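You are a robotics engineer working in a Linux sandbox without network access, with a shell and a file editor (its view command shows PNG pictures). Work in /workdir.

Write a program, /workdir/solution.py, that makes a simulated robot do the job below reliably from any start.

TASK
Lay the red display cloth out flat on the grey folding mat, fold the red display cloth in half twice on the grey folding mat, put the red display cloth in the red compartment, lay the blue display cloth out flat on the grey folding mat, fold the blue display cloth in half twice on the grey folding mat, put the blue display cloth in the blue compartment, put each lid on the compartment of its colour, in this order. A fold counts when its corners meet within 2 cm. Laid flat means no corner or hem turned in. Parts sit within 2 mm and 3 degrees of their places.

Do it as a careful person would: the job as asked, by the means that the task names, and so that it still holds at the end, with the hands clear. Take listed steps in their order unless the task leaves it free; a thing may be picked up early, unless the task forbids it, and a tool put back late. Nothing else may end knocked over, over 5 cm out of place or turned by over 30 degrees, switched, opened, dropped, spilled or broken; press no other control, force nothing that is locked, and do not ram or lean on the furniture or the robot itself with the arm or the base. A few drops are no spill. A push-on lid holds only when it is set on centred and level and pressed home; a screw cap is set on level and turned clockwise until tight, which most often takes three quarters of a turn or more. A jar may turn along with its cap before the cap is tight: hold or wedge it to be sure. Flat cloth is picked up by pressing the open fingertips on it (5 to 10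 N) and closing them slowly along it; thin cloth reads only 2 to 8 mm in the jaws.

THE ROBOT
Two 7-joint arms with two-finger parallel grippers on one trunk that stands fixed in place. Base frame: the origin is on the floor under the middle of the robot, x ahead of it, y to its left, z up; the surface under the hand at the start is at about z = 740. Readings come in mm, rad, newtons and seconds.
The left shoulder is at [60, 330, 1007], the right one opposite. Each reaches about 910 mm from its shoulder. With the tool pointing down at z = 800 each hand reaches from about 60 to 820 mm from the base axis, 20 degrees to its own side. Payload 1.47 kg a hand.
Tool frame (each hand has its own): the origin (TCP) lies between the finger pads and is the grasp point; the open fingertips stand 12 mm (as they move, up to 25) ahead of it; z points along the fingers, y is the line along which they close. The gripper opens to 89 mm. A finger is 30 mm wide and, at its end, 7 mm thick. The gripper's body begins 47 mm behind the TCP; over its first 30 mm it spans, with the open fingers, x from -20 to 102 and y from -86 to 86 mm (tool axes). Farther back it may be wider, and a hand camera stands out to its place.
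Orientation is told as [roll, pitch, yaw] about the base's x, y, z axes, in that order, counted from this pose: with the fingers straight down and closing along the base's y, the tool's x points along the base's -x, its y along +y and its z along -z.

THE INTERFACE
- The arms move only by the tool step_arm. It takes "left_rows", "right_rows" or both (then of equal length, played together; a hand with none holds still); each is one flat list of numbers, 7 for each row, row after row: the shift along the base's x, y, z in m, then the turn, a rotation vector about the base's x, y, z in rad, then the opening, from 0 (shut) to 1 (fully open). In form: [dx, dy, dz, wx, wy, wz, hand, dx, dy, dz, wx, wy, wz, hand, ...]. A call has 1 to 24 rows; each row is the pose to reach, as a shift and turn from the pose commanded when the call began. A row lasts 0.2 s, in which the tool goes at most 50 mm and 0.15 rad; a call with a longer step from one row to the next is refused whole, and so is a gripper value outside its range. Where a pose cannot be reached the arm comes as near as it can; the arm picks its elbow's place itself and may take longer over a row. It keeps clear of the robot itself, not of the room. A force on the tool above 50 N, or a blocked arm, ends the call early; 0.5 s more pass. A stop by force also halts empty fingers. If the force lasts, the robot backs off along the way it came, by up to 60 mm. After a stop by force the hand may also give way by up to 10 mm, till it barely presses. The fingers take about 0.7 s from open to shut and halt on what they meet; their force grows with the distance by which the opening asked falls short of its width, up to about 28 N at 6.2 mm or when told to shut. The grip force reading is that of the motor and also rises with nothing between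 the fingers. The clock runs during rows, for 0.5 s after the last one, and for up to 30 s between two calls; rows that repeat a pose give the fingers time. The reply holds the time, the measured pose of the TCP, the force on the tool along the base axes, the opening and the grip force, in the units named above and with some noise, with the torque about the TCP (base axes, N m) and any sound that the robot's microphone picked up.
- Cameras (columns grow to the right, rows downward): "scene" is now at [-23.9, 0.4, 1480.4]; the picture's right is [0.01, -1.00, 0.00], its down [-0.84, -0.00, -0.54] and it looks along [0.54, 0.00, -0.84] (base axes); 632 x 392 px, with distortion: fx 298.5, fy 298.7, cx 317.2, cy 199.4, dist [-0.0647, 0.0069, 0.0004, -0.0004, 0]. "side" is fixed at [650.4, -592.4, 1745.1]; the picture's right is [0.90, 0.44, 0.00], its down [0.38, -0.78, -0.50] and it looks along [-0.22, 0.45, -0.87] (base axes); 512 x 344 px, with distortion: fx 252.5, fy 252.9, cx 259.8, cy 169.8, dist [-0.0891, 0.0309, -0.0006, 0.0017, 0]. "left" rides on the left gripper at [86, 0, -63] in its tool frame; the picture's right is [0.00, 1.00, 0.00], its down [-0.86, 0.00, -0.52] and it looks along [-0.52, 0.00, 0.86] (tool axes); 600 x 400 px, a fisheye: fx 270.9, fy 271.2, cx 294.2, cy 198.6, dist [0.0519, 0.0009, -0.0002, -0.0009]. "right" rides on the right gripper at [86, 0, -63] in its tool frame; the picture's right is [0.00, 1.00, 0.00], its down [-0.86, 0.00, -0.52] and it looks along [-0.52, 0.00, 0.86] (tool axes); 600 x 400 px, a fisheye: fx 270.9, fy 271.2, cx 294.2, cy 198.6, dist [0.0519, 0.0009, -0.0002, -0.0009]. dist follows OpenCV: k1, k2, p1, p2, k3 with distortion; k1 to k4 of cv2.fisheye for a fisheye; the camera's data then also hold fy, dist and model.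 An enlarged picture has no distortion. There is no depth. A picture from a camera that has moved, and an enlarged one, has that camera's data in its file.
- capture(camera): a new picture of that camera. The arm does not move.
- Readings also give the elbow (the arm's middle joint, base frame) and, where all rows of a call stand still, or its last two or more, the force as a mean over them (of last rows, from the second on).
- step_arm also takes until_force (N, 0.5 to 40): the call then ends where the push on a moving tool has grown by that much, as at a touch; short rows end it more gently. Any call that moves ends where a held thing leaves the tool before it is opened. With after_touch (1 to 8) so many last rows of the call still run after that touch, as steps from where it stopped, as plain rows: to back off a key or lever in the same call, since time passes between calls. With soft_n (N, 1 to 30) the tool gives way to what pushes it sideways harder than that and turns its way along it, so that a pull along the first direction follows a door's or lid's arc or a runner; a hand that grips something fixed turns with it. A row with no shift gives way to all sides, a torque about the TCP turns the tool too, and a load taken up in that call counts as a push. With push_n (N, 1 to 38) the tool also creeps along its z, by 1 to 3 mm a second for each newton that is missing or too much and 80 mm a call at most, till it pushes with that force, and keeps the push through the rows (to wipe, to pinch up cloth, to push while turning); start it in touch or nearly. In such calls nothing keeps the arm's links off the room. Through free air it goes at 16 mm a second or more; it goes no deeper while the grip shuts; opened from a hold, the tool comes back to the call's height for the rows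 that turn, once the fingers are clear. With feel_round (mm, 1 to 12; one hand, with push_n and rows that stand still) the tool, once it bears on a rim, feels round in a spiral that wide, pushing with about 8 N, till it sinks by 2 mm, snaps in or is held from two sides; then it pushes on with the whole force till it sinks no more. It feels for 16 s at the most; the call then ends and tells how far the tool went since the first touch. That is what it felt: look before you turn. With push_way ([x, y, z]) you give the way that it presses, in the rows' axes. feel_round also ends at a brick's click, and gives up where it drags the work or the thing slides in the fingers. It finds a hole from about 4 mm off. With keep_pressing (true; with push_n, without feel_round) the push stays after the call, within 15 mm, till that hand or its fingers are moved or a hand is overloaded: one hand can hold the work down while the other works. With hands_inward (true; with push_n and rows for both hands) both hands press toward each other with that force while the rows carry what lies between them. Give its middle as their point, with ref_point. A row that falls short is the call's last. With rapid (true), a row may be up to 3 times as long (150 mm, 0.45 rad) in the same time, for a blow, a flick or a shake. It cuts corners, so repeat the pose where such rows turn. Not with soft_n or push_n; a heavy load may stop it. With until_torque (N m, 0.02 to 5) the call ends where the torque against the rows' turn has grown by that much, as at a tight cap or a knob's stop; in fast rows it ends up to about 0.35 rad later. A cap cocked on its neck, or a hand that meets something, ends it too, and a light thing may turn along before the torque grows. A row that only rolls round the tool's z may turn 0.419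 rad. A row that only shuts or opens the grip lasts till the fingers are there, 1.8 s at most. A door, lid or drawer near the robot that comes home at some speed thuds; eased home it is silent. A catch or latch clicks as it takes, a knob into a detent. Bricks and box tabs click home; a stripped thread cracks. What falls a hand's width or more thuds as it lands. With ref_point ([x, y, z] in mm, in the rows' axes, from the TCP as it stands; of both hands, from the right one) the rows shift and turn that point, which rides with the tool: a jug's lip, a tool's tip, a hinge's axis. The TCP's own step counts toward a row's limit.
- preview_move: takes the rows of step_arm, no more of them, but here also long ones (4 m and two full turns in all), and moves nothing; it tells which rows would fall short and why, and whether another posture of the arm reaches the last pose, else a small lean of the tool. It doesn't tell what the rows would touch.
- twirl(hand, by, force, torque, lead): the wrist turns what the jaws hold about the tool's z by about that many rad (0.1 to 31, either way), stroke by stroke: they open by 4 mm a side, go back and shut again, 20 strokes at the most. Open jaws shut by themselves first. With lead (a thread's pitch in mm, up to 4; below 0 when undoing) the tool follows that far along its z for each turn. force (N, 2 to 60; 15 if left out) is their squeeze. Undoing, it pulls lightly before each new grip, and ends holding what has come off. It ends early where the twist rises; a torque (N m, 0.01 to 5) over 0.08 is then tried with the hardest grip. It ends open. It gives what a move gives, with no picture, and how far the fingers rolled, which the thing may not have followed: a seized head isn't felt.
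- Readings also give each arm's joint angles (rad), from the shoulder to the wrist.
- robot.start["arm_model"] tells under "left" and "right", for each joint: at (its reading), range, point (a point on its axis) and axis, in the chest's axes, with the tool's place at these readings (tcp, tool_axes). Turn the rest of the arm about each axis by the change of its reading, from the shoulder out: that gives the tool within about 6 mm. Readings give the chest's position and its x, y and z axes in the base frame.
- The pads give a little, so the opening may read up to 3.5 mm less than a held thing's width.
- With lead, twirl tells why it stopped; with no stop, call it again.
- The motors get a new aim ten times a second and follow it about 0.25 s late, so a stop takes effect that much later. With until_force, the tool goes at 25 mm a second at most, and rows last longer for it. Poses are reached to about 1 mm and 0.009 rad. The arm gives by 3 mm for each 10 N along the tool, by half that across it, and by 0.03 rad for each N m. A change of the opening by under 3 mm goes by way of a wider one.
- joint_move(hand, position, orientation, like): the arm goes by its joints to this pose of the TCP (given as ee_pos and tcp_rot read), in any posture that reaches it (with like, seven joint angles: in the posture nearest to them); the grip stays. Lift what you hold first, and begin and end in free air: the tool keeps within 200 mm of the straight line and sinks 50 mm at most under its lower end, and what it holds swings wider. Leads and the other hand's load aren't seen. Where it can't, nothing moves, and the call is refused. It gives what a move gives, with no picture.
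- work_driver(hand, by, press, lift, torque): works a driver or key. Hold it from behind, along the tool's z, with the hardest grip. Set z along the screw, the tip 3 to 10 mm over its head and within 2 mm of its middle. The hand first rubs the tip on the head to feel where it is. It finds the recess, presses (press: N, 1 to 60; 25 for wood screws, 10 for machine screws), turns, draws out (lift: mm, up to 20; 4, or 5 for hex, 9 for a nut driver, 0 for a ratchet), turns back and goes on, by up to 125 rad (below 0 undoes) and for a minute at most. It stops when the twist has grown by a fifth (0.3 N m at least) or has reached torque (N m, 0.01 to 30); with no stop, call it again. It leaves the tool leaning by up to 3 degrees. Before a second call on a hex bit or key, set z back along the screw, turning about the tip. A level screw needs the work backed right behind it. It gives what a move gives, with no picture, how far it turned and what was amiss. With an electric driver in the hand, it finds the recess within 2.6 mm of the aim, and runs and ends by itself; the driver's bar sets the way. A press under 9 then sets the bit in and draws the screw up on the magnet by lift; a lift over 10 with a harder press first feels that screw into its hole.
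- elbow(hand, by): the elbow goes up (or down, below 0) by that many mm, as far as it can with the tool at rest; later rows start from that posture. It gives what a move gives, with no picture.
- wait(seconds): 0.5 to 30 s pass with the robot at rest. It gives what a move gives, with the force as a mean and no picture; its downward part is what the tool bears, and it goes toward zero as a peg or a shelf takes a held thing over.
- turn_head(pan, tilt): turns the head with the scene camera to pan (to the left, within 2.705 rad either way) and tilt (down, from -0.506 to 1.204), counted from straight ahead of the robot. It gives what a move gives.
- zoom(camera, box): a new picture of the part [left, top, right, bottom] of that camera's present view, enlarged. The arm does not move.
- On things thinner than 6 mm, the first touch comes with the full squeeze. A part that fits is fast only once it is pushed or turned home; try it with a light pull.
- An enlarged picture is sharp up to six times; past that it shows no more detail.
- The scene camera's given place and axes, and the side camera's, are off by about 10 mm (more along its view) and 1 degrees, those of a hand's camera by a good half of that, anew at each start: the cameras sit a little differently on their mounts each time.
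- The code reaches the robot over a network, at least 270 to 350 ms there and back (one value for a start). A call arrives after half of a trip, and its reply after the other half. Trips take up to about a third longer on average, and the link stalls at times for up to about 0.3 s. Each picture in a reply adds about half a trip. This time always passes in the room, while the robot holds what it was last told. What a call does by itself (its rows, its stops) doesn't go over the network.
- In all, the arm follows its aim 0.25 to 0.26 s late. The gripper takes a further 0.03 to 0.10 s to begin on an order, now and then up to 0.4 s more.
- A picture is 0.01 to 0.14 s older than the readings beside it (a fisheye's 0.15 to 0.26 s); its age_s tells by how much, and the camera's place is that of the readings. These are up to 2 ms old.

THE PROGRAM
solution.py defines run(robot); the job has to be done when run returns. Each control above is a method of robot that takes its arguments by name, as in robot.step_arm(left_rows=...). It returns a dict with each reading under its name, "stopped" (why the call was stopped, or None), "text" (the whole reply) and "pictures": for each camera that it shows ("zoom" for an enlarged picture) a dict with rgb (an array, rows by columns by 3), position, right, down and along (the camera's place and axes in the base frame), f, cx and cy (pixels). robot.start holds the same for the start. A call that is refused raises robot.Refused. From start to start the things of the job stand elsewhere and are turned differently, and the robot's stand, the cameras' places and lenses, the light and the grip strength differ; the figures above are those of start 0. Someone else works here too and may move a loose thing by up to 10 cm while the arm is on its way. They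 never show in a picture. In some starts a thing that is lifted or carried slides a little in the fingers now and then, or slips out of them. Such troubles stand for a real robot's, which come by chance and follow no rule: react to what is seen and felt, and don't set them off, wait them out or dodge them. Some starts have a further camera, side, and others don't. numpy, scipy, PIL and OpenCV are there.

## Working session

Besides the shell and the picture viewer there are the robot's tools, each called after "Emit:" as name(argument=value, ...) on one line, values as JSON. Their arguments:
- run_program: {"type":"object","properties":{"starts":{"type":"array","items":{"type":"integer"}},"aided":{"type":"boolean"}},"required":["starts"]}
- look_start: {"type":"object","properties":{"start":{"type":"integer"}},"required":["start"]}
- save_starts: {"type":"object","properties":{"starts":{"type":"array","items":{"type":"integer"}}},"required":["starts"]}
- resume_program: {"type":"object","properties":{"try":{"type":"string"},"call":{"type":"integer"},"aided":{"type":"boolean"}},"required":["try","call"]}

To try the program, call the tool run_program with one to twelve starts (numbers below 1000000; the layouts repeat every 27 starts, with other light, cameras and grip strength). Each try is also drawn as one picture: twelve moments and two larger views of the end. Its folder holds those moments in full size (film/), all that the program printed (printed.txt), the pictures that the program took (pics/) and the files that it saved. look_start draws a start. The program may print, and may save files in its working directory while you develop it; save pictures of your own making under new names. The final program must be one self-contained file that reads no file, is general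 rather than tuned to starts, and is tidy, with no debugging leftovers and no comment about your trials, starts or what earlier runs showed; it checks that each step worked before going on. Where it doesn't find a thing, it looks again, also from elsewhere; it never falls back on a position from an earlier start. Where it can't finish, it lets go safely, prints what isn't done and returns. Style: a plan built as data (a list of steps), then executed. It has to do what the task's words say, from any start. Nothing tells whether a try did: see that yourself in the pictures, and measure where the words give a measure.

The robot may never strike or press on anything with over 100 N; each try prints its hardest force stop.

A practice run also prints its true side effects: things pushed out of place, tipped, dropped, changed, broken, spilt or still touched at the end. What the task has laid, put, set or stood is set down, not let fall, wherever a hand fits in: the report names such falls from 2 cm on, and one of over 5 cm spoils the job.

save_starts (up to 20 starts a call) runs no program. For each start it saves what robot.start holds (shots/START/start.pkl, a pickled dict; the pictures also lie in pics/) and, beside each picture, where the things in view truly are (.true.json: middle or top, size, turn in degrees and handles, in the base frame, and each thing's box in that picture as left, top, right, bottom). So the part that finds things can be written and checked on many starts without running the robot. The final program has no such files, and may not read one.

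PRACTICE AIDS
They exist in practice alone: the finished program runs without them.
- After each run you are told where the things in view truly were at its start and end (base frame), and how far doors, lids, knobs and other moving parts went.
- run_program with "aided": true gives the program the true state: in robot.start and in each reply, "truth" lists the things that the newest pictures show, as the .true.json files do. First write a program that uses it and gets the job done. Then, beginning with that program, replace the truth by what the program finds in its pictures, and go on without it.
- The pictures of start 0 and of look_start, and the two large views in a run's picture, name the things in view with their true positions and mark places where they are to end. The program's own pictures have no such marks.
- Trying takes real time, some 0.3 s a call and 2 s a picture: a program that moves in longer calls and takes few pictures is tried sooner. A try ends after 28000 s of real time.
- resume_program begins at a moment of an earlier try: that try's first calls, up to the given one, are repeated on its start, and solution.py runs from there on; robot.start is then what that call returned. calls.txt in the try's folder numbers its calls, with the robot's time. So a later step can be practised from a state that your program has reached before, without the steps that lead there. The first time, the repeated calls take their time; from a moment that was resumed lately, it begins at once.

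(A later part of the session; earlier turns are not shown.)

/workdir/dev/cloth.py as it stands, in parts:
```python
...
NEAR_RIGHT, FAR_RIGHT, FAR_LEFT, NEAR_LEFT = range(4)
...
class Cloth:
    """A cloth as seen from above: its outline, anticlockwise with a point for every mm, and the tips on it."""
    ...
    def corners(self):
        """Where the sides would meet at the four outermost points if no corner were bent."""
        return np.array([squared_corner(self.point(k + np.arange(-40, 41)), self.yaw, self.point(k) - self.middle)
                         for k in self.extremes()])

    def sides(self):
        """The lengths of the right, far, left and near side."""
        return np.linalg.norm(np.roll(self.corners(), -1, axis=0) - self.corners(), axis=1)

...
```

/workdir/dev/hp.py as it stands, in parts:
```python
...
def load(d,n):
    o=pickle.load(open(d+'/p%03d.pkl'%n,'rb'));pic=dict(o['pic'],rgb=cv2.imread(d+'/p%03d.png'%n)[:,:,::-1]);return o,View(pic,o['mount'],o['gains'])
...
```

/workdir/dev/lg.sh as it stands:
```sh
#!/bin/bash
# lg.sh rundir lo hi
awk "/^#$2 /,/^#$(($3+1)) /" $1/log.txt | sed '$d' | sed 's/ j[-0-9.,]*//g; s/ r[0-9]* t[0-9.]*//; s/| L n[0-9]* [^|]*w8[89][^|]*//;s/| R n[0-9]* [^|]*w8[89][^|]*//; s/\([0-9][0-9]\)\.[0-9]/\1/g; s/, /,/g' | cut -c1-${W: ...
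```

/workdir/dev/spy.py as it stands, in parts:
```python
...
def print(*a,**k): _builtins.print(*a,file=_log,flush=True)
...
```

View /workdir/pics/m.png

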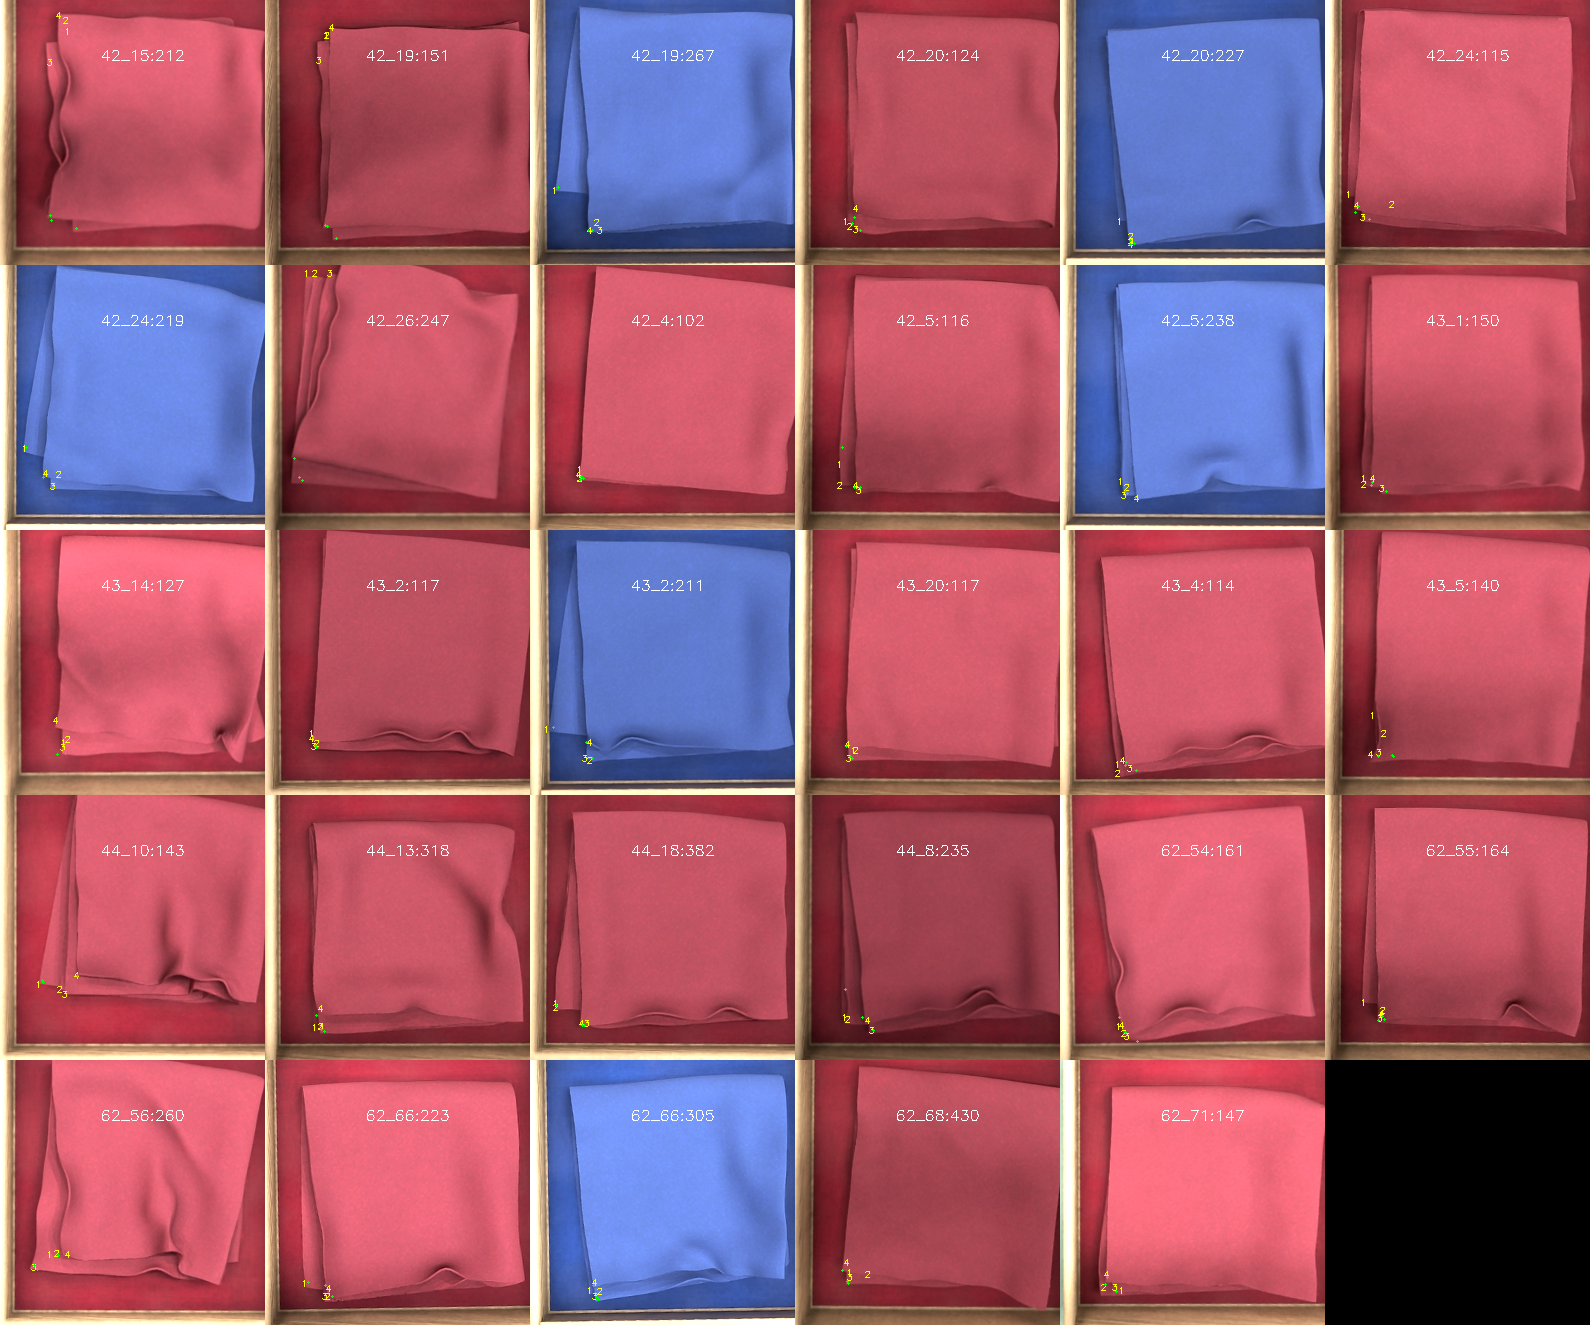

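```bash
cd /workdir; cat > dev/f8.py <<'E'
exec(open('/workdir/dev/hp.py').read().split('if __name__')[0])
np.set_printoptions(precision=1,suppress=True,linewidth=200)
R=[e for e in pickle.load(open('dev/f7.pkl','rb')) if 'lay' in e and pdist(e['c']).max()<50 and len(e['lay'])==7]
for e in R:
    L={l['n']:l for l in pickle.load(open(e['d']+'/looks.pkl','rb'))};c=Cloth(L[e['n']]['outline']);e['k']=c.corners()[FAR_LEFT];e['sides']=c.sides();e['hs']=Cloth(L[e['hn']]['outline']).sides()
    e['t']=e['c'][:,:2]-e['k'];e['drag']=np.linalg.norm((e['c'][2]-e['s'][2])[:2])>12
G=[e for e in R if not e['drag']]
for i in range(3,7):
    for L in(0,1): X=np.array([e['t'][L]-e['lay'][i] for e in G]);print(i,'L%d'%(L+1),np.median(X,0),X.std(0))
t2=np.array([pdist(e['t']).max() for e in G]);t3=np.array([pdist(e['c']).max() for e in G])
for name,sel in(('all',[3,4,5,6]),('top+cov',[5,6]),('mean',None)):
  for sh in((0,0),(1,3),(2,5),(2,7),(2,9)):
    m=np.array([pdist(np.vstack([e['lay'][:3],(e['lay'][sel] if sel else e['lay'][3:].mean(0))+sh])).max() for e in G]);a=m<=18
    print(name,sh,'bias %.1f sd %.1f'%((m-t2).mean(),(m-t2).std()),'acc',a.sum(),'bad2',(a&(t2>20)).sum(),'bad3',(a&(t3>20)).sum(),'rej good',(~a&(t3<18)).sum(),'of',len(G))
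A=np.array([[*e['sides'],*e['hs'],1] for e in G]);off=np.array([e['t'][2:].mean(0)-e['t'][:2].mean(0) for e in G])
for nm,f,y in(('left side',A[:,2]-A[:,6],abs(off[:,0])),('far',A[:,1]-A[:,5]/2,abs(off[:,1]))): print(nm,np.corrcoef(f,y)[0,1],np.polyfit(f,y,1))
for e in G:
    m=pdist(np.vstack([e['lay'][:3],e['lay'][3:]+(2,5)])).max()
    if abs(m-pdist(e['t']).max())>4.5: print(e['d'][6:],e['n'],'%.0f %.0f'%(m,pdist(e['t']).max()),e['lay'].tolist(),np.c_[e['t'],e['c'][:,2]-742].round().astype(int).tolist(),e['sides'].round())
E
python3 dev/f8.py | sed 's/, /,/g'; for x in 55:268:281 60:238:251 66:109:123 74:64:77 73:429:437 73:176:190; do IFS=: read s a b <<< $x; echo == $s; dev/lg.sh runs/062_start$s $((a+1)) $b | grep -v "look_down\|let_go" | cut -c1-190; done
```

```text
3 L1 [2.5 2.1] [4.4 6.1]
3 L2 [2.5 0.9] [3.5 5. ]
4 L1 [ 4.5 -0.4] [5.2 5.8]
4 L2 [ 4.4 -1.7] [3.7 4.5]
5 L1 [4.  0.3] [5.4 5.6]
5 L2 [ 3.2 -0.4] [3.2 4.3]
6 L1 [2.1 0.6] [3.5 4.8]
6 L2 [1.4 1.5] [5.5 4.7]
all (0,0) bias 2.7 sd 4.9 acc 18 bad2 1 bad3 2 rej good 9 of 43
all (1,3) bias 1.8 sd 4.5 acc 19 bad2 1 bad3 1 rej good 7 of 43
all (2,5) bias 1.4 sd 4.5 acc 25 bad2 4 bad3 4 rej good 5 of 43
all (2,7) bias 1.5 sd 5.0 acc 28 bad2 4 bad3 6 rej good 4 of 43
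all (2,9) bias 1.9 sd 5.7 acc 23 bad2 4 bad3 5 rej good 7 of 43
top+cov (0,0) bias 2.1 sd 4.7 acc 19 bad2 1 bad3 2 rej good 8 of 43
top+cov (1,3) bias 1.2 sd 4.3 acc 24 bad2 2 bad3 2 rej good 4 of 43
top+cov (2,5) bias 0.8 sd 4.4 acc 28 bad2 4 bad3 5 rej good 3 of 43
top+cov (2,7) bias 0.8 sd 5.0 acc 29 bad2 4 bad3 6 rej good 3 of 43
top+cov (2,9) bias 1.1 sd 5.8 acc 26 bad2 4 bad3 7 rej good 6 of 43
mean (0,0) bias 1.1 sd 5.2 acc 20 bad2 1 bad3 2 rej good 7 of 43
mean (1,3) bias 0.1 sd 4.9 acc 29 bad2 4 bad3 6 rej good 3 of 43
mean (2,5) bias -0.3 sd 5.0 acc 31 bad2 4 bad3 6 rej good 1 of 43
mean (2,7) bias -0.3 sd 5.5 acc 31 bad2 4 bad3 7 rej good 2 of 43
mean (2,9) bias -0.0 sd 6.2 acc 29 bad2 4 bad3 7 rej good 4 of 43
left side 0.6264923948977261 [0.7 0.2]
far 0.40160836828743746 [0.6 2.7]
44_start10 124 22 16 [[0,-2],[-2,0],[-2,-16],[-2,-1],[-4,1],[-2,-1],[1,0]] [[0,2,1],[0,-1,3],[-5,1,5],[0,-14,20]] [132. 132. 131. 131.]
44_start13 96 18 13 [[1,-10],[-7,-1],[-3,-14],[-2,-2],[-2,-1],[-4,-5],[0,-8]] [[2,-8,2],[2,-9,11],[-4,0,8],[-1,-13,13]] [131. 139. 133. 132.]
44_start13 300 15 7 [[-4,-1],[-6,0],[-1,-10],[-6,-3],[-7,-1],[-5,-3],[-3,-1]] [[-1,-1,1],[-3,-5,7],[-2,0,12],[-3,-7,10]] [131. 130. 133. 130.]
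44_start18 97 17 12 [[-1,-2],[-3,-1],[-1,0],[-9,-20],[-17,-14],[-9,-16],[-12,-14]] [[-9,-5,1],[-2,-10,4],[-3,2,2],[1,0,13]] [132. 132. 134. 133.]
44_start18 165 7 13 [[-4,-2],[-6,0],[-2,-4],[-6,-7],[-7,-5],[-8,-10],[-8,-12]] [[-1,-12,6],[1,-8,8],[-2,1,9],[-3,-3,11]] [131. 138. 132. 132.]
44_start23 169 12 19 [[-4,-3],[-6,-1],[-6,-7],[-4,-17],[-13,-11],[-10,-11],[-4,-16]] [[1,-19,1],[-8,-13,4],[-5,-1,1],[-6,-7,10]] [133. 138. 132. 134.]
44_start7 96 17 28 [[-11,0],[-12,0],[-10,-1],[-6,-19],[-7,-18],[-7,-21],[-11,-18]] [[-8,-23,1],[-2,-25,8],[-10,0,1],[-12,1,3]] [136. 142. 137. 139.]
62_start55 85 17 10 [[-1,-3],[-3,-2],[-1,-8],[-6,-24],[-13,-20],[-7,-22],[-11,-20]] [[-7,-12,1],[-3,-13,2],[-1,-4,9],[0,-11,10]] [133. 136. 134. 132.]
62_start55 245 28 21 [[1,-20],[-13,-1],[0,-18],[-9,-1],[-11,1],[-11,0],[-9,0]] [[-9,0,1],[-12,-5,3],[-15,-3,5],[-1,-18,17]] [135. 136. 139. 131.]
62_start71 129 12 23 [[-3,-7],[-5,-5],[-3,-10],[-4,-8],[-5,-7],[-3,-3],[-10,-6]] [[-18,1,4],[-2,-9,10],[-6,-6,9],[-2,-16,9]] [131. 133. 134. 132.]
62_start73 172 19 11 [[-1,-9],[-10,0],[-6,-6],[-13,-1],[-15,1],[-15,-1],[-15,-1]] [[-12,-3,4],[-9,-2,6],[-2,-7,3],[-7,-7,17]] [134. 133. 136. 133.]
62_start74 141 18 13 [[0,-2],[-1,-2],[-1,0],[-13,-20],[-14,-19],[-13,-20],[-7,-21]] [[-11,-12,1],[-11,-15,6],[-2,-5,11],[-7,-5,11]] [136. 132. 139. 136.]
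62_start74 315 18 8 [[-1,-2],[-1,-1],[-3,0],[-16,-15],[-17,-15],[-17,-16],[-18,-16]] [[-11,-3,1],[-9,-5,7],[-9,-3,12],[-3,-5,14]] [134. 132. 137. 133.]
== 55
#269 pinch<fold_over  | L n11 [330,46,786] F[-2,0,0] w32 g0 | R n11 [360,-179,787] F[0,1,1] w32 g0
#270 pinch<fold_over  | L n16 [322,42,767] F[3,0,10] w2.5 g10 | R n16 [355,-175,767] F[4,1,10] w2.0 g11
#271 pinch<fold_over  | L n6 [323,46,786] F[0,0,-1] w2.5 g10 | R n6 [355,-177,785] F[1,1,1] w2.0 g10
#272 fold_over<halve  | L n6 [442,65,851] F[0,-1,-1] w2.5 g10 | R n6 [477,-157,847] F[0,0,0] w2.0 g10
#273 fold_over<halve capture['left']
   CORNER [560.  98.] [547. 103.] TRUE [[540,102,752],[591,-148,743],[479,-171,831],[442,67,827]]
#274 fold_over<halve capture['right']
   CORNER [ 600. -157.] [ 595. -149.] TRUE [[540,102,752],[591,-148,743],[479,-171,831],[442,67,827]]
#275 fold_over<halve  | L n5 [524,85,787] F[0,0,0] w2.5 g10 | R n5 [573,-134,785] F[0,1,1] w2.0 g10
#276 fold_over<halve  | L n2 [527,85,776] F[0,-2,0] w2.5 g10 | R n2 [576,-136,776] F[0,0,0] w2.0 g10
#277 release<fold_over  | L n6 [536,86,816] F[1,0,1] w15 g0 | R n6 [587,-136,817] F[0,0,0] w15 g0
#278 stroke<fold_over  | L n3 [499,82,804] F[0,-1,1] w9.8 g0 | R n3 [548,-141,803] F[1,-1,0] w9.3 g0
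#279 stroke<fold_over  | L n24 [525,84,800] F[0,0,-1] w54 g0 | R n24 [574,-134,800] F[-1,0,0] w54 g0
   CLOTH blue spread 0.52 sides [130. 260. 127. 265.] cut [ 3.  2. 10.  2.] TRUE 0.5 759 [[549,106,749],[588,-147,743],[592,-145,752],[550,94,759]]
   GAP (281,'blue','half1',743,5.1,[130,260,127,265],[[549,106,749],[588,-147,743],[592,-145,752],[550,94,759]])
   LAYERS [[-1,3],[-2,1],[-3,2],[2,0]]
   GAP (281,'blue','half2',743,9.7,[130,260,127,265],[[549,106,749],[588,-147,743],[592,-145,752],[550,94,759]])
   LAYERS [[-5,-9],[-11,-2],[-6,-3],[-12,-6]]
Done: fold the blue cloth in half.
   VARIANT near R
Could not fold the blue cloth in half again: the blue cloth no longer lies ready for it.
== 60
#239 pinch<fold_over  | L n10 [433,118,787] F[1,0,0] w32 g0 | R n10 [430,-103,785] F[-1,0,0] w31 g0
#240 pinch<fold_over  | L n16 [421,118,767] F[3,0,8] w2.4 g12 | R n16 [415,-103,768] F[1,0,5] w2.1 g11
#241 pinch<fold_over  | L n6 [423,120,786] F[-1,-1,0] w2.4 g12 | R n6 [421,-103,788] F[1,2,-1] w2.1 g11
#242 fold_over<halve  | L n6 [540,119,852] F[0,-2,0] w2.4 g11 | R n6 [541,-108,854] F[0,4,1] w2.1 g11
#243 fold_over<halve capture['left']
   CORNER [663. 128.] [655. 117.] TRUE [[540,129,838],[541,-112,845],[642,-136,743],[650,108,754]]
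#244 fold_over<halve capture['right']
   CORNER [ 665. -126.] [ 649. -135.] TRUE [[540,129,838],[541,-112,845],[642,-136,743],[650,108,754]]
#245 fold_over<halve  | L n5 [629,104,787] F[0,1,0] w2.4 g12 | R n5 [625,-117,788] F[0,0,0] w2.1 g11
#246 fold_over<halve  | L n2 [634,101,776] F[0,0,0] w2.4 g12 | R n2 [633,-118,777] F[0,0,0] w2.1 g11
#247 release<fold_over  | L n6 [645,101,816] F[0,1,0] w15 g0 | R n6 [644,-120,818] F[0,1,0] w16 g0
#248 stroke<fold_over  | L n3 [605,101,802] F[0,0,-1] w9.3 g0 | R n3 [604,-121,803] F[0,-1,0] w8.6 g0
#249 stroke<fold_over  | L n24 [631,101,801] F[1,1,0] w53 g0 | R n24 [629,-117,801] F[0,-1,0] w54 g0
   CLOTH red spread 0.52 sides [128. 258. 127. 262.] cut [2. 5. 2. 3.] TRUE 0.52 755 [[651,117,749],[655,-132,745],[653,-137,741],[652,114,748]]
   GAP (251,'red','half1',743,7.5,[128,258,127,262],[[651,117,749],[655,-132,745],[653,-137,741],[652,114,748]])
   LAYERS [[-2,6],[-5,2],[-2,3],[-8,2]]
   GAP (251,'red','half2',743,6.7,[128,258,127,262],[[651,117,749],[655,-132,745],[653,-137,741],[652,114,748]])
   LAYERS [[0,-3],[-1,-1],[-1,-4],[4,-5]]
Done: fold the red cloth in half.
   VARIANT near N
Could not fold the red cloth in half again: the red cloth no longer lies ready for it.
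== 66
#110 pinch<fold_over  | L n10 [354,99,792] F[0,0,0] w32 g0 | R n10 [381,-127,788] F[0,-1,0] w31 g0
#111 pinch<fold_over  | L n16 [344,94,767] F[-1,1,4] w3.4 g0 | R n16 [371,-123,768] F[0,0,1] w3.0 g2 !! stopped in row 16 (left hand): the held thing left the tool; the commanded pose is now
#112 pinch<fold_over  | L n7 [343,95,767] F[2,-2,10] w3.4 g1 | R n7 [369,-124,767] F[2,1,8] w2.8 g1
#113 pinch<fold_over  | L n6 [346,100,786] F[0,-1,0] w2.2 g22 | R n6 [373,-126,787] F[-1,0,0] w2.2 g22
#114 fold_over<halve  | L n5 [464,110,849] F[0,0,0] w2.2 g22 | R n5 [487,-114,850] F[0,1,1] w2.2 g22
#115 fold_over<halve capture['left']
   CORNER [586. 137.] [577. 149.] TRUE [[574,149,743],[463,124,839],[489,-124,837],[610,-104,748]]
#116 fold_over<halve capture['right']
   CORNER [ 609. -120.] [ 614. -105.] TRUE [[574,149,743],[463,124,839],[489,-124,837],[610,-104,748]]
#117 fold_over<halve  | L n6 [554,131,784] F[0,0,0] w2.2 g22 | R n6 [587,-92,785] F[0,0,0] w2.2 g22
#118 fold_over<halve  | L n2 [560,131,777] F[1,0,1] w2.2 g22 | R n2 [595,-92,776] F[0,0,0] w2.2 g22
#119 release<fold_over  | L n6 [572,132,818] F[-1,-1,1] w15 g0 | R n6 [606,-90,818] F[0,-1,0] w15 g0
#120 stroke<fold_over  | L n3 [533,128,804] F[0,0,0] w9.5 g0 | R n3 [568,-94,803] F[0,0,0] w9.2 g0
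#121 stroke<fold_over  | L n24 [558,130,800] F[-1,-1,0] w53 g0 | R n24 [590,-93,801] F[-1,0,0] w53 g0
   CLOTH red spread 0.52 sides [128. 260. 127. 262.] cut [2. 3. 4. 2.] TRUE 0.51 754 [[577,150,743],[572,149,746],[610,-101,744],[609,-105,743]]
   GAP (123,'red','half1',743,8.0,[128,260,127,262],[[577,150,743],[572,149,746],[610,-101,744],[609,-105,743]])
   LAYERS [[-2,5],[-4,1],[-2,2],[2,-2]]
   GAP (123,'red','half2',743,8.2,[128,260,127,262],[[577,150,743],[572,149,746],[610,-101,744],[609,-105,743]])
   LAYERS [[0,-5],[-4,-3],[-2,-2],[4,-6]]
Done: fold the red cloth in half.
   VARIANT near R
Could not fold the red cloth in half again: the red cloth no longer lies ready for it.
== 74
#65 pinch<fold_over  | L n10 [361,129,787] F[0,0,1] w31 g0 | R n10 [347,-89,787] F[1,0,0] w32 g0
#66 pinch<fold_over  | L n16 [346,130,767] F[4,-1,10] w2.4 g14 | R n16 [333,-83,767] F[2,0,8] w2.6 g12
#67 pinch<fold_over  | L n6 [349,132,786] F[0,0,0] w2.0 g13 | R n6 [334,-86,786] F[0,0,0] w2.5 g11
#68 fold_over<halve  | L n5 [470,127,849] F[1,-2,0] w2.0 g14 | R n5 [454,-94,847] F[0,1,0] w2.5 g11
#69 fold_over<halve capture['left']
   CORNER [591. 136.] [583. 129.] TRUE [[560,-126,743],[583,130,745],[471,134,835],[453,-102,823]]
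#70 fold_over<halve capture['right']
   CORNER [ 576. -120.] [ 564. -125.] TRUE [[560,-126,743],[583,130,745],[471,134,835],[453,-102,823]]
#71 fold_over<halve  | L n5 [560,116,786] F[0,-1,-1] w2.0 g14 | R n5 [537,-106,786] F[0,1,1] w2.5 g11
#72 fold_over<halve  | L n2 [564,115,776] F[0,-1,0] w2.0 g14 | R n2 [544,-108,776] F[1,2,0] w2.5 g11
#73 release<fold_over  | L n6 [575,114,818] F[0,0,0] w16 g0 | R n6 [554,-109,817] F[0,0,0] w15 g0
#74 stroke<fold_over  | L n3 [536,116,804] F[-1,0,0] w10 g0 | R n3 [516,-106,803] F[0,0,0] w8.6 g0
#75 stroke<fold_over  | L n24 [562,116,800] F[1,1,0] w54 g0 | R n24 [541,-109,800] F[1,0,-1] w53 g0
   CLOTH red spread 0.52 sides [128. 260. 127. 258.] cut [2. 5. 1. 2.] TRUE 0.51 757 [[566,-127,743],[580,130,745],[580,122,746],[559,-123,757]]
   GAP (77,'red','half1',743,6.8,[128,260,127,258],[[566,-127,743],[580,130,745],[580,122,746],[559,-123,757]])
   LAYERS [[0,6],[-6,2],[-2,2],[-1,5]]
   GAP (77,'red','half2',743,8.0,[128,260,127,258],[[566,-127,743],[580,130,745],[580,122,746],[559,-123,757]])
   LAYERS [[-1,-1],[-1,0],[-3,-6],[3,-1]]
Done: fold the red cloth in half.
   VARIANT near R
Could not fold the red cloth in half again: the red cloth no longer lies ready for it.
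== 73
#430 pinch<fold_over  | L n10 [363,-4.3,788] F[0,1,0] w31 g0 | R n10 [359,-232,785] F[1,1,0] w32 g0
#431 pinch<fold_over  | L n16 [352,-6.7,767] F[3,1,11] w2.8 g1 | R n16 [345,-234,767] F[0,2,8] w2.3 g14
#432 pinch<fold_over  | L n6 [353,-3.2,784] F[0,0,0] w0.5 g28 | R n6 [348,-235,788] F[0,-1,0] w2.3 g24
Trying again: the cloth is not in the fingers.
   CLOTH red spread 0.98 sides [232. 258. 257. 253.] cut [18.  4.  5.  2.] TRUE 0.92 764 [[321,19,747],[571,-26,752],[529,-272,743],[317,-220,746]]
Could not fold the red cloth in half: the red cloth no longer lies ready for it.
== 73
   CLOTH red spread 0.28 sides [133. 133. 138. 132.] cut [3. 5. 7. 3.] TRUE 0.27 760 [[567,25,746],[576,18,760],[576,21,744],[569,26,748]]
   GAP (178,'red','four',743,13,[133,133,138,132],[[567,25,746],[576,18,760],[576,21,744],[569,26,748]])
   LAYERS [[-1,-9],[-12,-1],[-1,-9]]
#179 pinch<take_packet  | R n7 [460,-18,786] F[0,0,0] w50 g0
#180 pinch<take_packet  | R n21 [486,-15,769] F[-4,-1,11] w9.5 g28
#181 pinch<take_packet  | R n6 [490,-18,786] F[0,-1,0] w8.6 g26
#182 carry_packet<stow  | R n18 [322,-245,810] F[-1,0,0] w8.6 g26
#183 box_stands<carry_packet zoom['scene']
   BOXFIT [ 3.36 -4.69  0.03] 0.22
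#184 carry_packet<stow zoom['scene']
Could not put the red cloth in the red compartment: the box has moved.
#189 clear_view<search_cloth  
#190 head_views<overviews capture['scene']
```

```bash
cd /workdir; cat > dev/f9.py <<'E'
import sys,re,numpy as np
np.set_printoptions(precision=2,suppress=True,linewidth=200)
R=[]
def rd(l): return {h:(np.array(eval(p)),np.array(eval(F)),float(w),float(g)) for h,p,F,w,g in re.findall(r'\| (.) n\d+ (\[.*?\]) F(\[.*?\]) w(\S+) g(\d+)',l)}
for d in sys.argv[1:]:
    st=0;P=[];M=[];C=[]
    for l in open(d+'/log.txt'):
        if l[0]=='#': n=int(l.split()[0][1:])
        if 'pinch<fold_over' in l and '|' in l: P.append(rd(l))
        if re.match(r'#\d+ fold_over<halve +r',l): M.append(rd(l))
        if l.startswith('   CORNER') and '[[' in l: C.append((np.array([float(x) for x in re.findall(r'-?\d+\.',l)][2:4]),np.array(eval(l[l.index('[['):]))[order]))
        if l.startswith('   CLOTH') and '[[' in l:
            now=np.array(eval(l[l.index('[['):]))
            if len(M)==3 and len(C)==2:
                a,c=last[order],now[order]
                for i,(h,b,t) in enumerate((('L',0,1),('R',3,2))):
                    mid=C[i][1];p=[q[h] for q in P if h in q and q[h][2]<20]
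                    R.append(dict(tag=d[6:].replace('start','')+':%d%s'%(n,h),R=i,dx=c[t,0]-c[b,0],top_vs_hand=c[t,0]-M[2][h][0][0],base_moved=c[b,0]-mid[b,0],corerr=C[i][0][0]-mid[b,0],hand_vs_cor=M[2][h][0][0]-C[i][0][0],w=M[2][h][2],g=M[2][h][3],w0=p[0][2],
                      basez=mid[b,2]-742,topz0=a[t,2]-742,held_z=mid[t,2]-M[0][h][0][2],held_x=mid[t,0]-M[0][h][0][0],ten=abs(M[0][h][1][1]),topz=c[t,2]-742,grip_x=p[0][0][0]-a[t,0],skew=(a[0,0]-a[3,0])*(1-2*i),drag=mid[b,0]-a[b,0],fz=p[0][1][2]))
            last=now;P=[];M=[];C=[]
        if l.startswith('Done: lay'): order=[np.argmax(last[:,:2]@v) for v in((1,1),(-1,1),(-1,-1),(1,-1))]
K=[k for k in R[0] if k!='tag'];X={k:np.array([r[k] for r in R],float) for k in K};print(len(R))
for k in K: print('%-12s L %.1f R %.1f sd %.1f  r(dx) %.2f r(top) %.2f'%(k,np.median(X[k][::2]),np.median(X[k][1::2]),X[k].std(),np.corrcoef(X[k],X['dx'])[0,1],np.corrcoef(X[k],X['top_vs_hand'])[0,1]))
for r in sorted(R,key=lambda r:r['dx']):
    if abs(r['dx'])>10: print(r['tag'],*('%s %.3g'%(k,r[k]) for k in('dx','top_vs_hand','base_moved','corerr','hand_vs_cor','w','g','held_z','basez','topz0','topz')))
E
python3 dev/f9.py runs/044* runs/062*
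```

```text
160
R            L 0.0 R 1.0 sd 0.5  r(dx) 0.07 r(top) 0.09
dx           L -0.5 R 1.0 sd 8.8  r(dx) 1.00 r(top) 0.79
top_vs_hand  L 14.9 R 16.7 sd 7.9  r(dx) 0.79 r(top) 1.00
base_moved   L 1.0 R 1.0 sd 4.0  r(dx) -0.39 r(top) 0.06
corerr       L 3.0 R 4.0 sd 2.9  r(dx) 0.39 r(top) 0.26
hand_vs_cor  L -16.9 R -17.6 sd 3.2  r(dx) -0.04 r(top) -0.46
w            L 2.1 R 2.1 sd 0.7  r(dx) -0.03 r(top) 0.28
g            L 22.0 R 14.0 sd 9.3  r(dx) 0.11 r(top) -0.07
w0           L 2.7 R 3.0 sd 1.7  r(dx) -0.03 r(top) 0.05
basez        L 2.5 R 3.0 sd 4.9  r(dx) 0.20 r(top) 0.08
topz0        L 5.0 R 8.0 sd 5.6  r(dx) 0.05 r(top) -0.07
held_z       L -16.6 R -14.5 sd 7.1  r(dx) 0.13 r(top) 0.03
held_x       L -0.4 R -0.3 sd 2.0  r(dx) -0.05 r(top) -0.02
ten          L 1.0 R 1.0 sd 0.9  r(dx) 0.02 r(top) 0.03
topz         L 9.0 R 7.0 sd 4.9  r(dx) -0.24 r(top) -0.12
grip_x       L -8.0 R -7.7 sd 4.0  r(dx) 0.14 r(top) 0.26
skew         L 0.0 R 0.0 sd 13.9  r(dx) 0.03 r(top) 0.11
drag         L -25.0 R -25.0 sd 5.1  r(dx) -0.04 r(top) -0.20
fz           L 8.0 R 8.0 sd 2.7  r(dx) 0.01 r(top) 0.02
62_68:158R dx -41 top_vs_hand 6.6 base_moved 29 corerr 3 hand_vs_cor -21.6 w 2.8 g 3 held_z -12.7 basez 1 topz0 13 topz 5
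62_59:246R dx -24 top_vs_hand -5.8 base_moved 3 corerr 3 hand_vs_cor -18.2 w 2.3 g 28 held_z -29.9 basez 4 topz0 2 topz 13
62_68:158L dx -15 top_vs_hand -14.5 base_moved -10 corerr 2 hand_vs_cor -12.5 w 1.3 g 28 held_z -13.9 basez 8 topz0 3 topz 18
62_59:384R dx -14 top_vs_hand 8.9 base_moved 5 corerr 2 hand_vs_cor -19.9 w 2.7 g 8 held_z -16.8 basez 5 topz0 10 topz 6
44_18:336R dx -12 top_vs_hand 6.8 base_moved 3 corerr 2 hand_vs_cor -17.8 w 2.1 g 9 held_z -24.4 basez 8 topz0 1 topz 16
62_68:397L dx -12 top_vs_hand 11.2 base_moved 8 corerr 5 hand_vs_cor -20.2 w 2.3 g 28 held_z -25.7 basez 10 topz0 1 topz 17
44_10:232R dx -11 top_vs_hand 22.1 base_moved 15 corerr 3 hand_vs_cor -21.1 w 2.6 g 6 held_z -24 basez 1 topz0 1 topz 15
62_54:128R dx -11 top_vs_hand 7.9 base_moved 1 corerr 3 hand_vs_cor -20.9 w 2.4 g 22 held_z -24.4 basez 1 topz0 1 topz 14
62_56:108R dx 11 top_vs_hand 21.2 base_moved -1 corerr 6 hand_vs_cor -17.2 w 2.1 g 28 held_z -9.2 basez 1 topz0 8 topz 5
62_59:84R dx 11 top_vs_hand 23.7 base_moved 4 corerr 12 hand_vs_cor -20.7 w 3 g 8 held_z -13 basez 21 topz0 12 topz 3
62_59:154L dx 11 top_vs_hand 26.5 base_moved -1 corerr 5 hand_vs_cor -21.5 w 2.5 g 28 held_z -24.2 basez 6 topz0 2 topz 9
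62_59:246L dx 11 top_vs_hand 24.5 base_moved 1 corerr 9 hand_vs_cor -21.5 w 2.5 g 28 held_z -25.1 basez 12 topz0 3 topz 9
62_59:319L dx 11 top_vs_hand 26.8 base_moved -2 corerr 2 hand_vs_cor -19.8 w 2.3 g 28 held_z -24.3 basez 1 topz0 3 topz 11
44_13:189R dx 12 top_vs_hand 32 base_moved 5 corerr 1 hand_vs_cor -16 w 1.9 g 28 held_z -16.1 basez 1 topz0 2 topz 4
44_15:247R dx 12 top_vs_hand 31 base_moved -1 corerr 3 hand_vs_cor -23 w 3 g 6 held_z -12.8 basez 1 topz0 4 topz 5
62_73:471R dx 12 top_vs_hand 22.5 base_moved 0 corerr 4 hand_vs_cor -14.5 w 1.8 g 28 held_z -1.2 basez 2 topz0 22 topz 1
62_54:332R dx 13 top_vs_hand 26.4 base_moved 1 corerr 6 hand_vs_cor -18.4 w 2 g 22 held_z -15.3 basez 1 topz0 2 topz 10
62_56:463R dx 13 top_vs_hand 26.7 base_moved 1 corerr 7 hand_vs_cor -19.7 w 2.5 g 10 held_z -6.1 basez 12 topz0 13 topz 1
62_71:114L dx 13 top_vs_hand 21.2 base_moved 1 corerr 11 hand_vs_cor -18.2 w 1.9 g 8 held_z -41.8 basez 19 topz0 1 topz 15
62_58:249R dx 14 top_vs_hand 27.2 base_moved 3 corerr 10 hand_vs_cor -20.2 w 4.4 g 28 held_z -25.1 basez 11 topz0 8 topz 12
62_76:83R dx 14 top_vs_hand 20.2 base_moved -4 corerr 3 hand_vs_cor -13.2 w 1.7 g 28 held_z -9.3 basez 1 topz0 16 topz 3
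62_54:435R dx 15 top_vs_hand 30.2 base_moved 1 corerr 6 hand_vs_cor -20.2 w 3 g 9 held_z -13.3 basez 1 topz0 7 topz 4
44_8:201R dx 16 top_vs_hand 23.6 base_moved -2 corerr 6 hand_vs_cor -15.6 w 1.8 g 28 held_z -7.5 basez 11 topz0 8 topz 4
62_56:365R dx 16 top_vs_hand 25.9 base_moved 4 corerr 7 hand_vs_cor -12.9 w 1.7 g 28 held_z -15.6 basez 1 topz0 1 topz 9
62_58:142L dx 18 top_vs_hand 30.5 base_moved 8 corerr 12 hand_vs_cor -16.5 w 2 g 28 held_z -15 basez 20 topz0 11 topz 1
44_8:374L dx 19 top_vs_hand 29.1 base_moved -2 corerr 3 hand_vs_cor -15.1 w 1.7 g 28 held_z -14.4 basez 1 topz0 9 topz 2
62_73:241L dx 19 top_vs_hand 29 base_moved 2 corerr 5 hand_vs_cor -13 w 1.7 g 28 held_z -24.1 basez 1 topz0 8 topz 7
44_11:408R dx 23 top_vs_hand 37.1 base_moved -2 corerr 6 hand_vs_cor -22.1 w 2.6 g 11 held_z -16.3 basez 7 topz0 1 topz 3
44_9:129R dx 23 top_vs_hand 33 base_moved 1 corerr 9 hand_vs_cor -18 w 2 g 13 held_z -15.2 basez 15 topz0 9 topz 1
44_9:327L dx 24 top_vs_hand 45 base_moved 0 corerr 3 hand_vs_cor -24 w 2.5 g 13 held_z -6.2 basez 1 topz0 11 topz 1
62_60:339R dx 26 top_vs_hand 30.1 base_moved -5 corerr 11 hand_vs_cor -20.1 w 2.3 g 14 held_z -25 basez 1 topz0 2 topz 11
62_76:149R dx 30 top_vs_hand 40.7 base_moved 2 corerr 6 hand_vs_cor -14.7 w 1.8 g 28 held_z -13.9 basez 6 topz0 14 topz 1
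```

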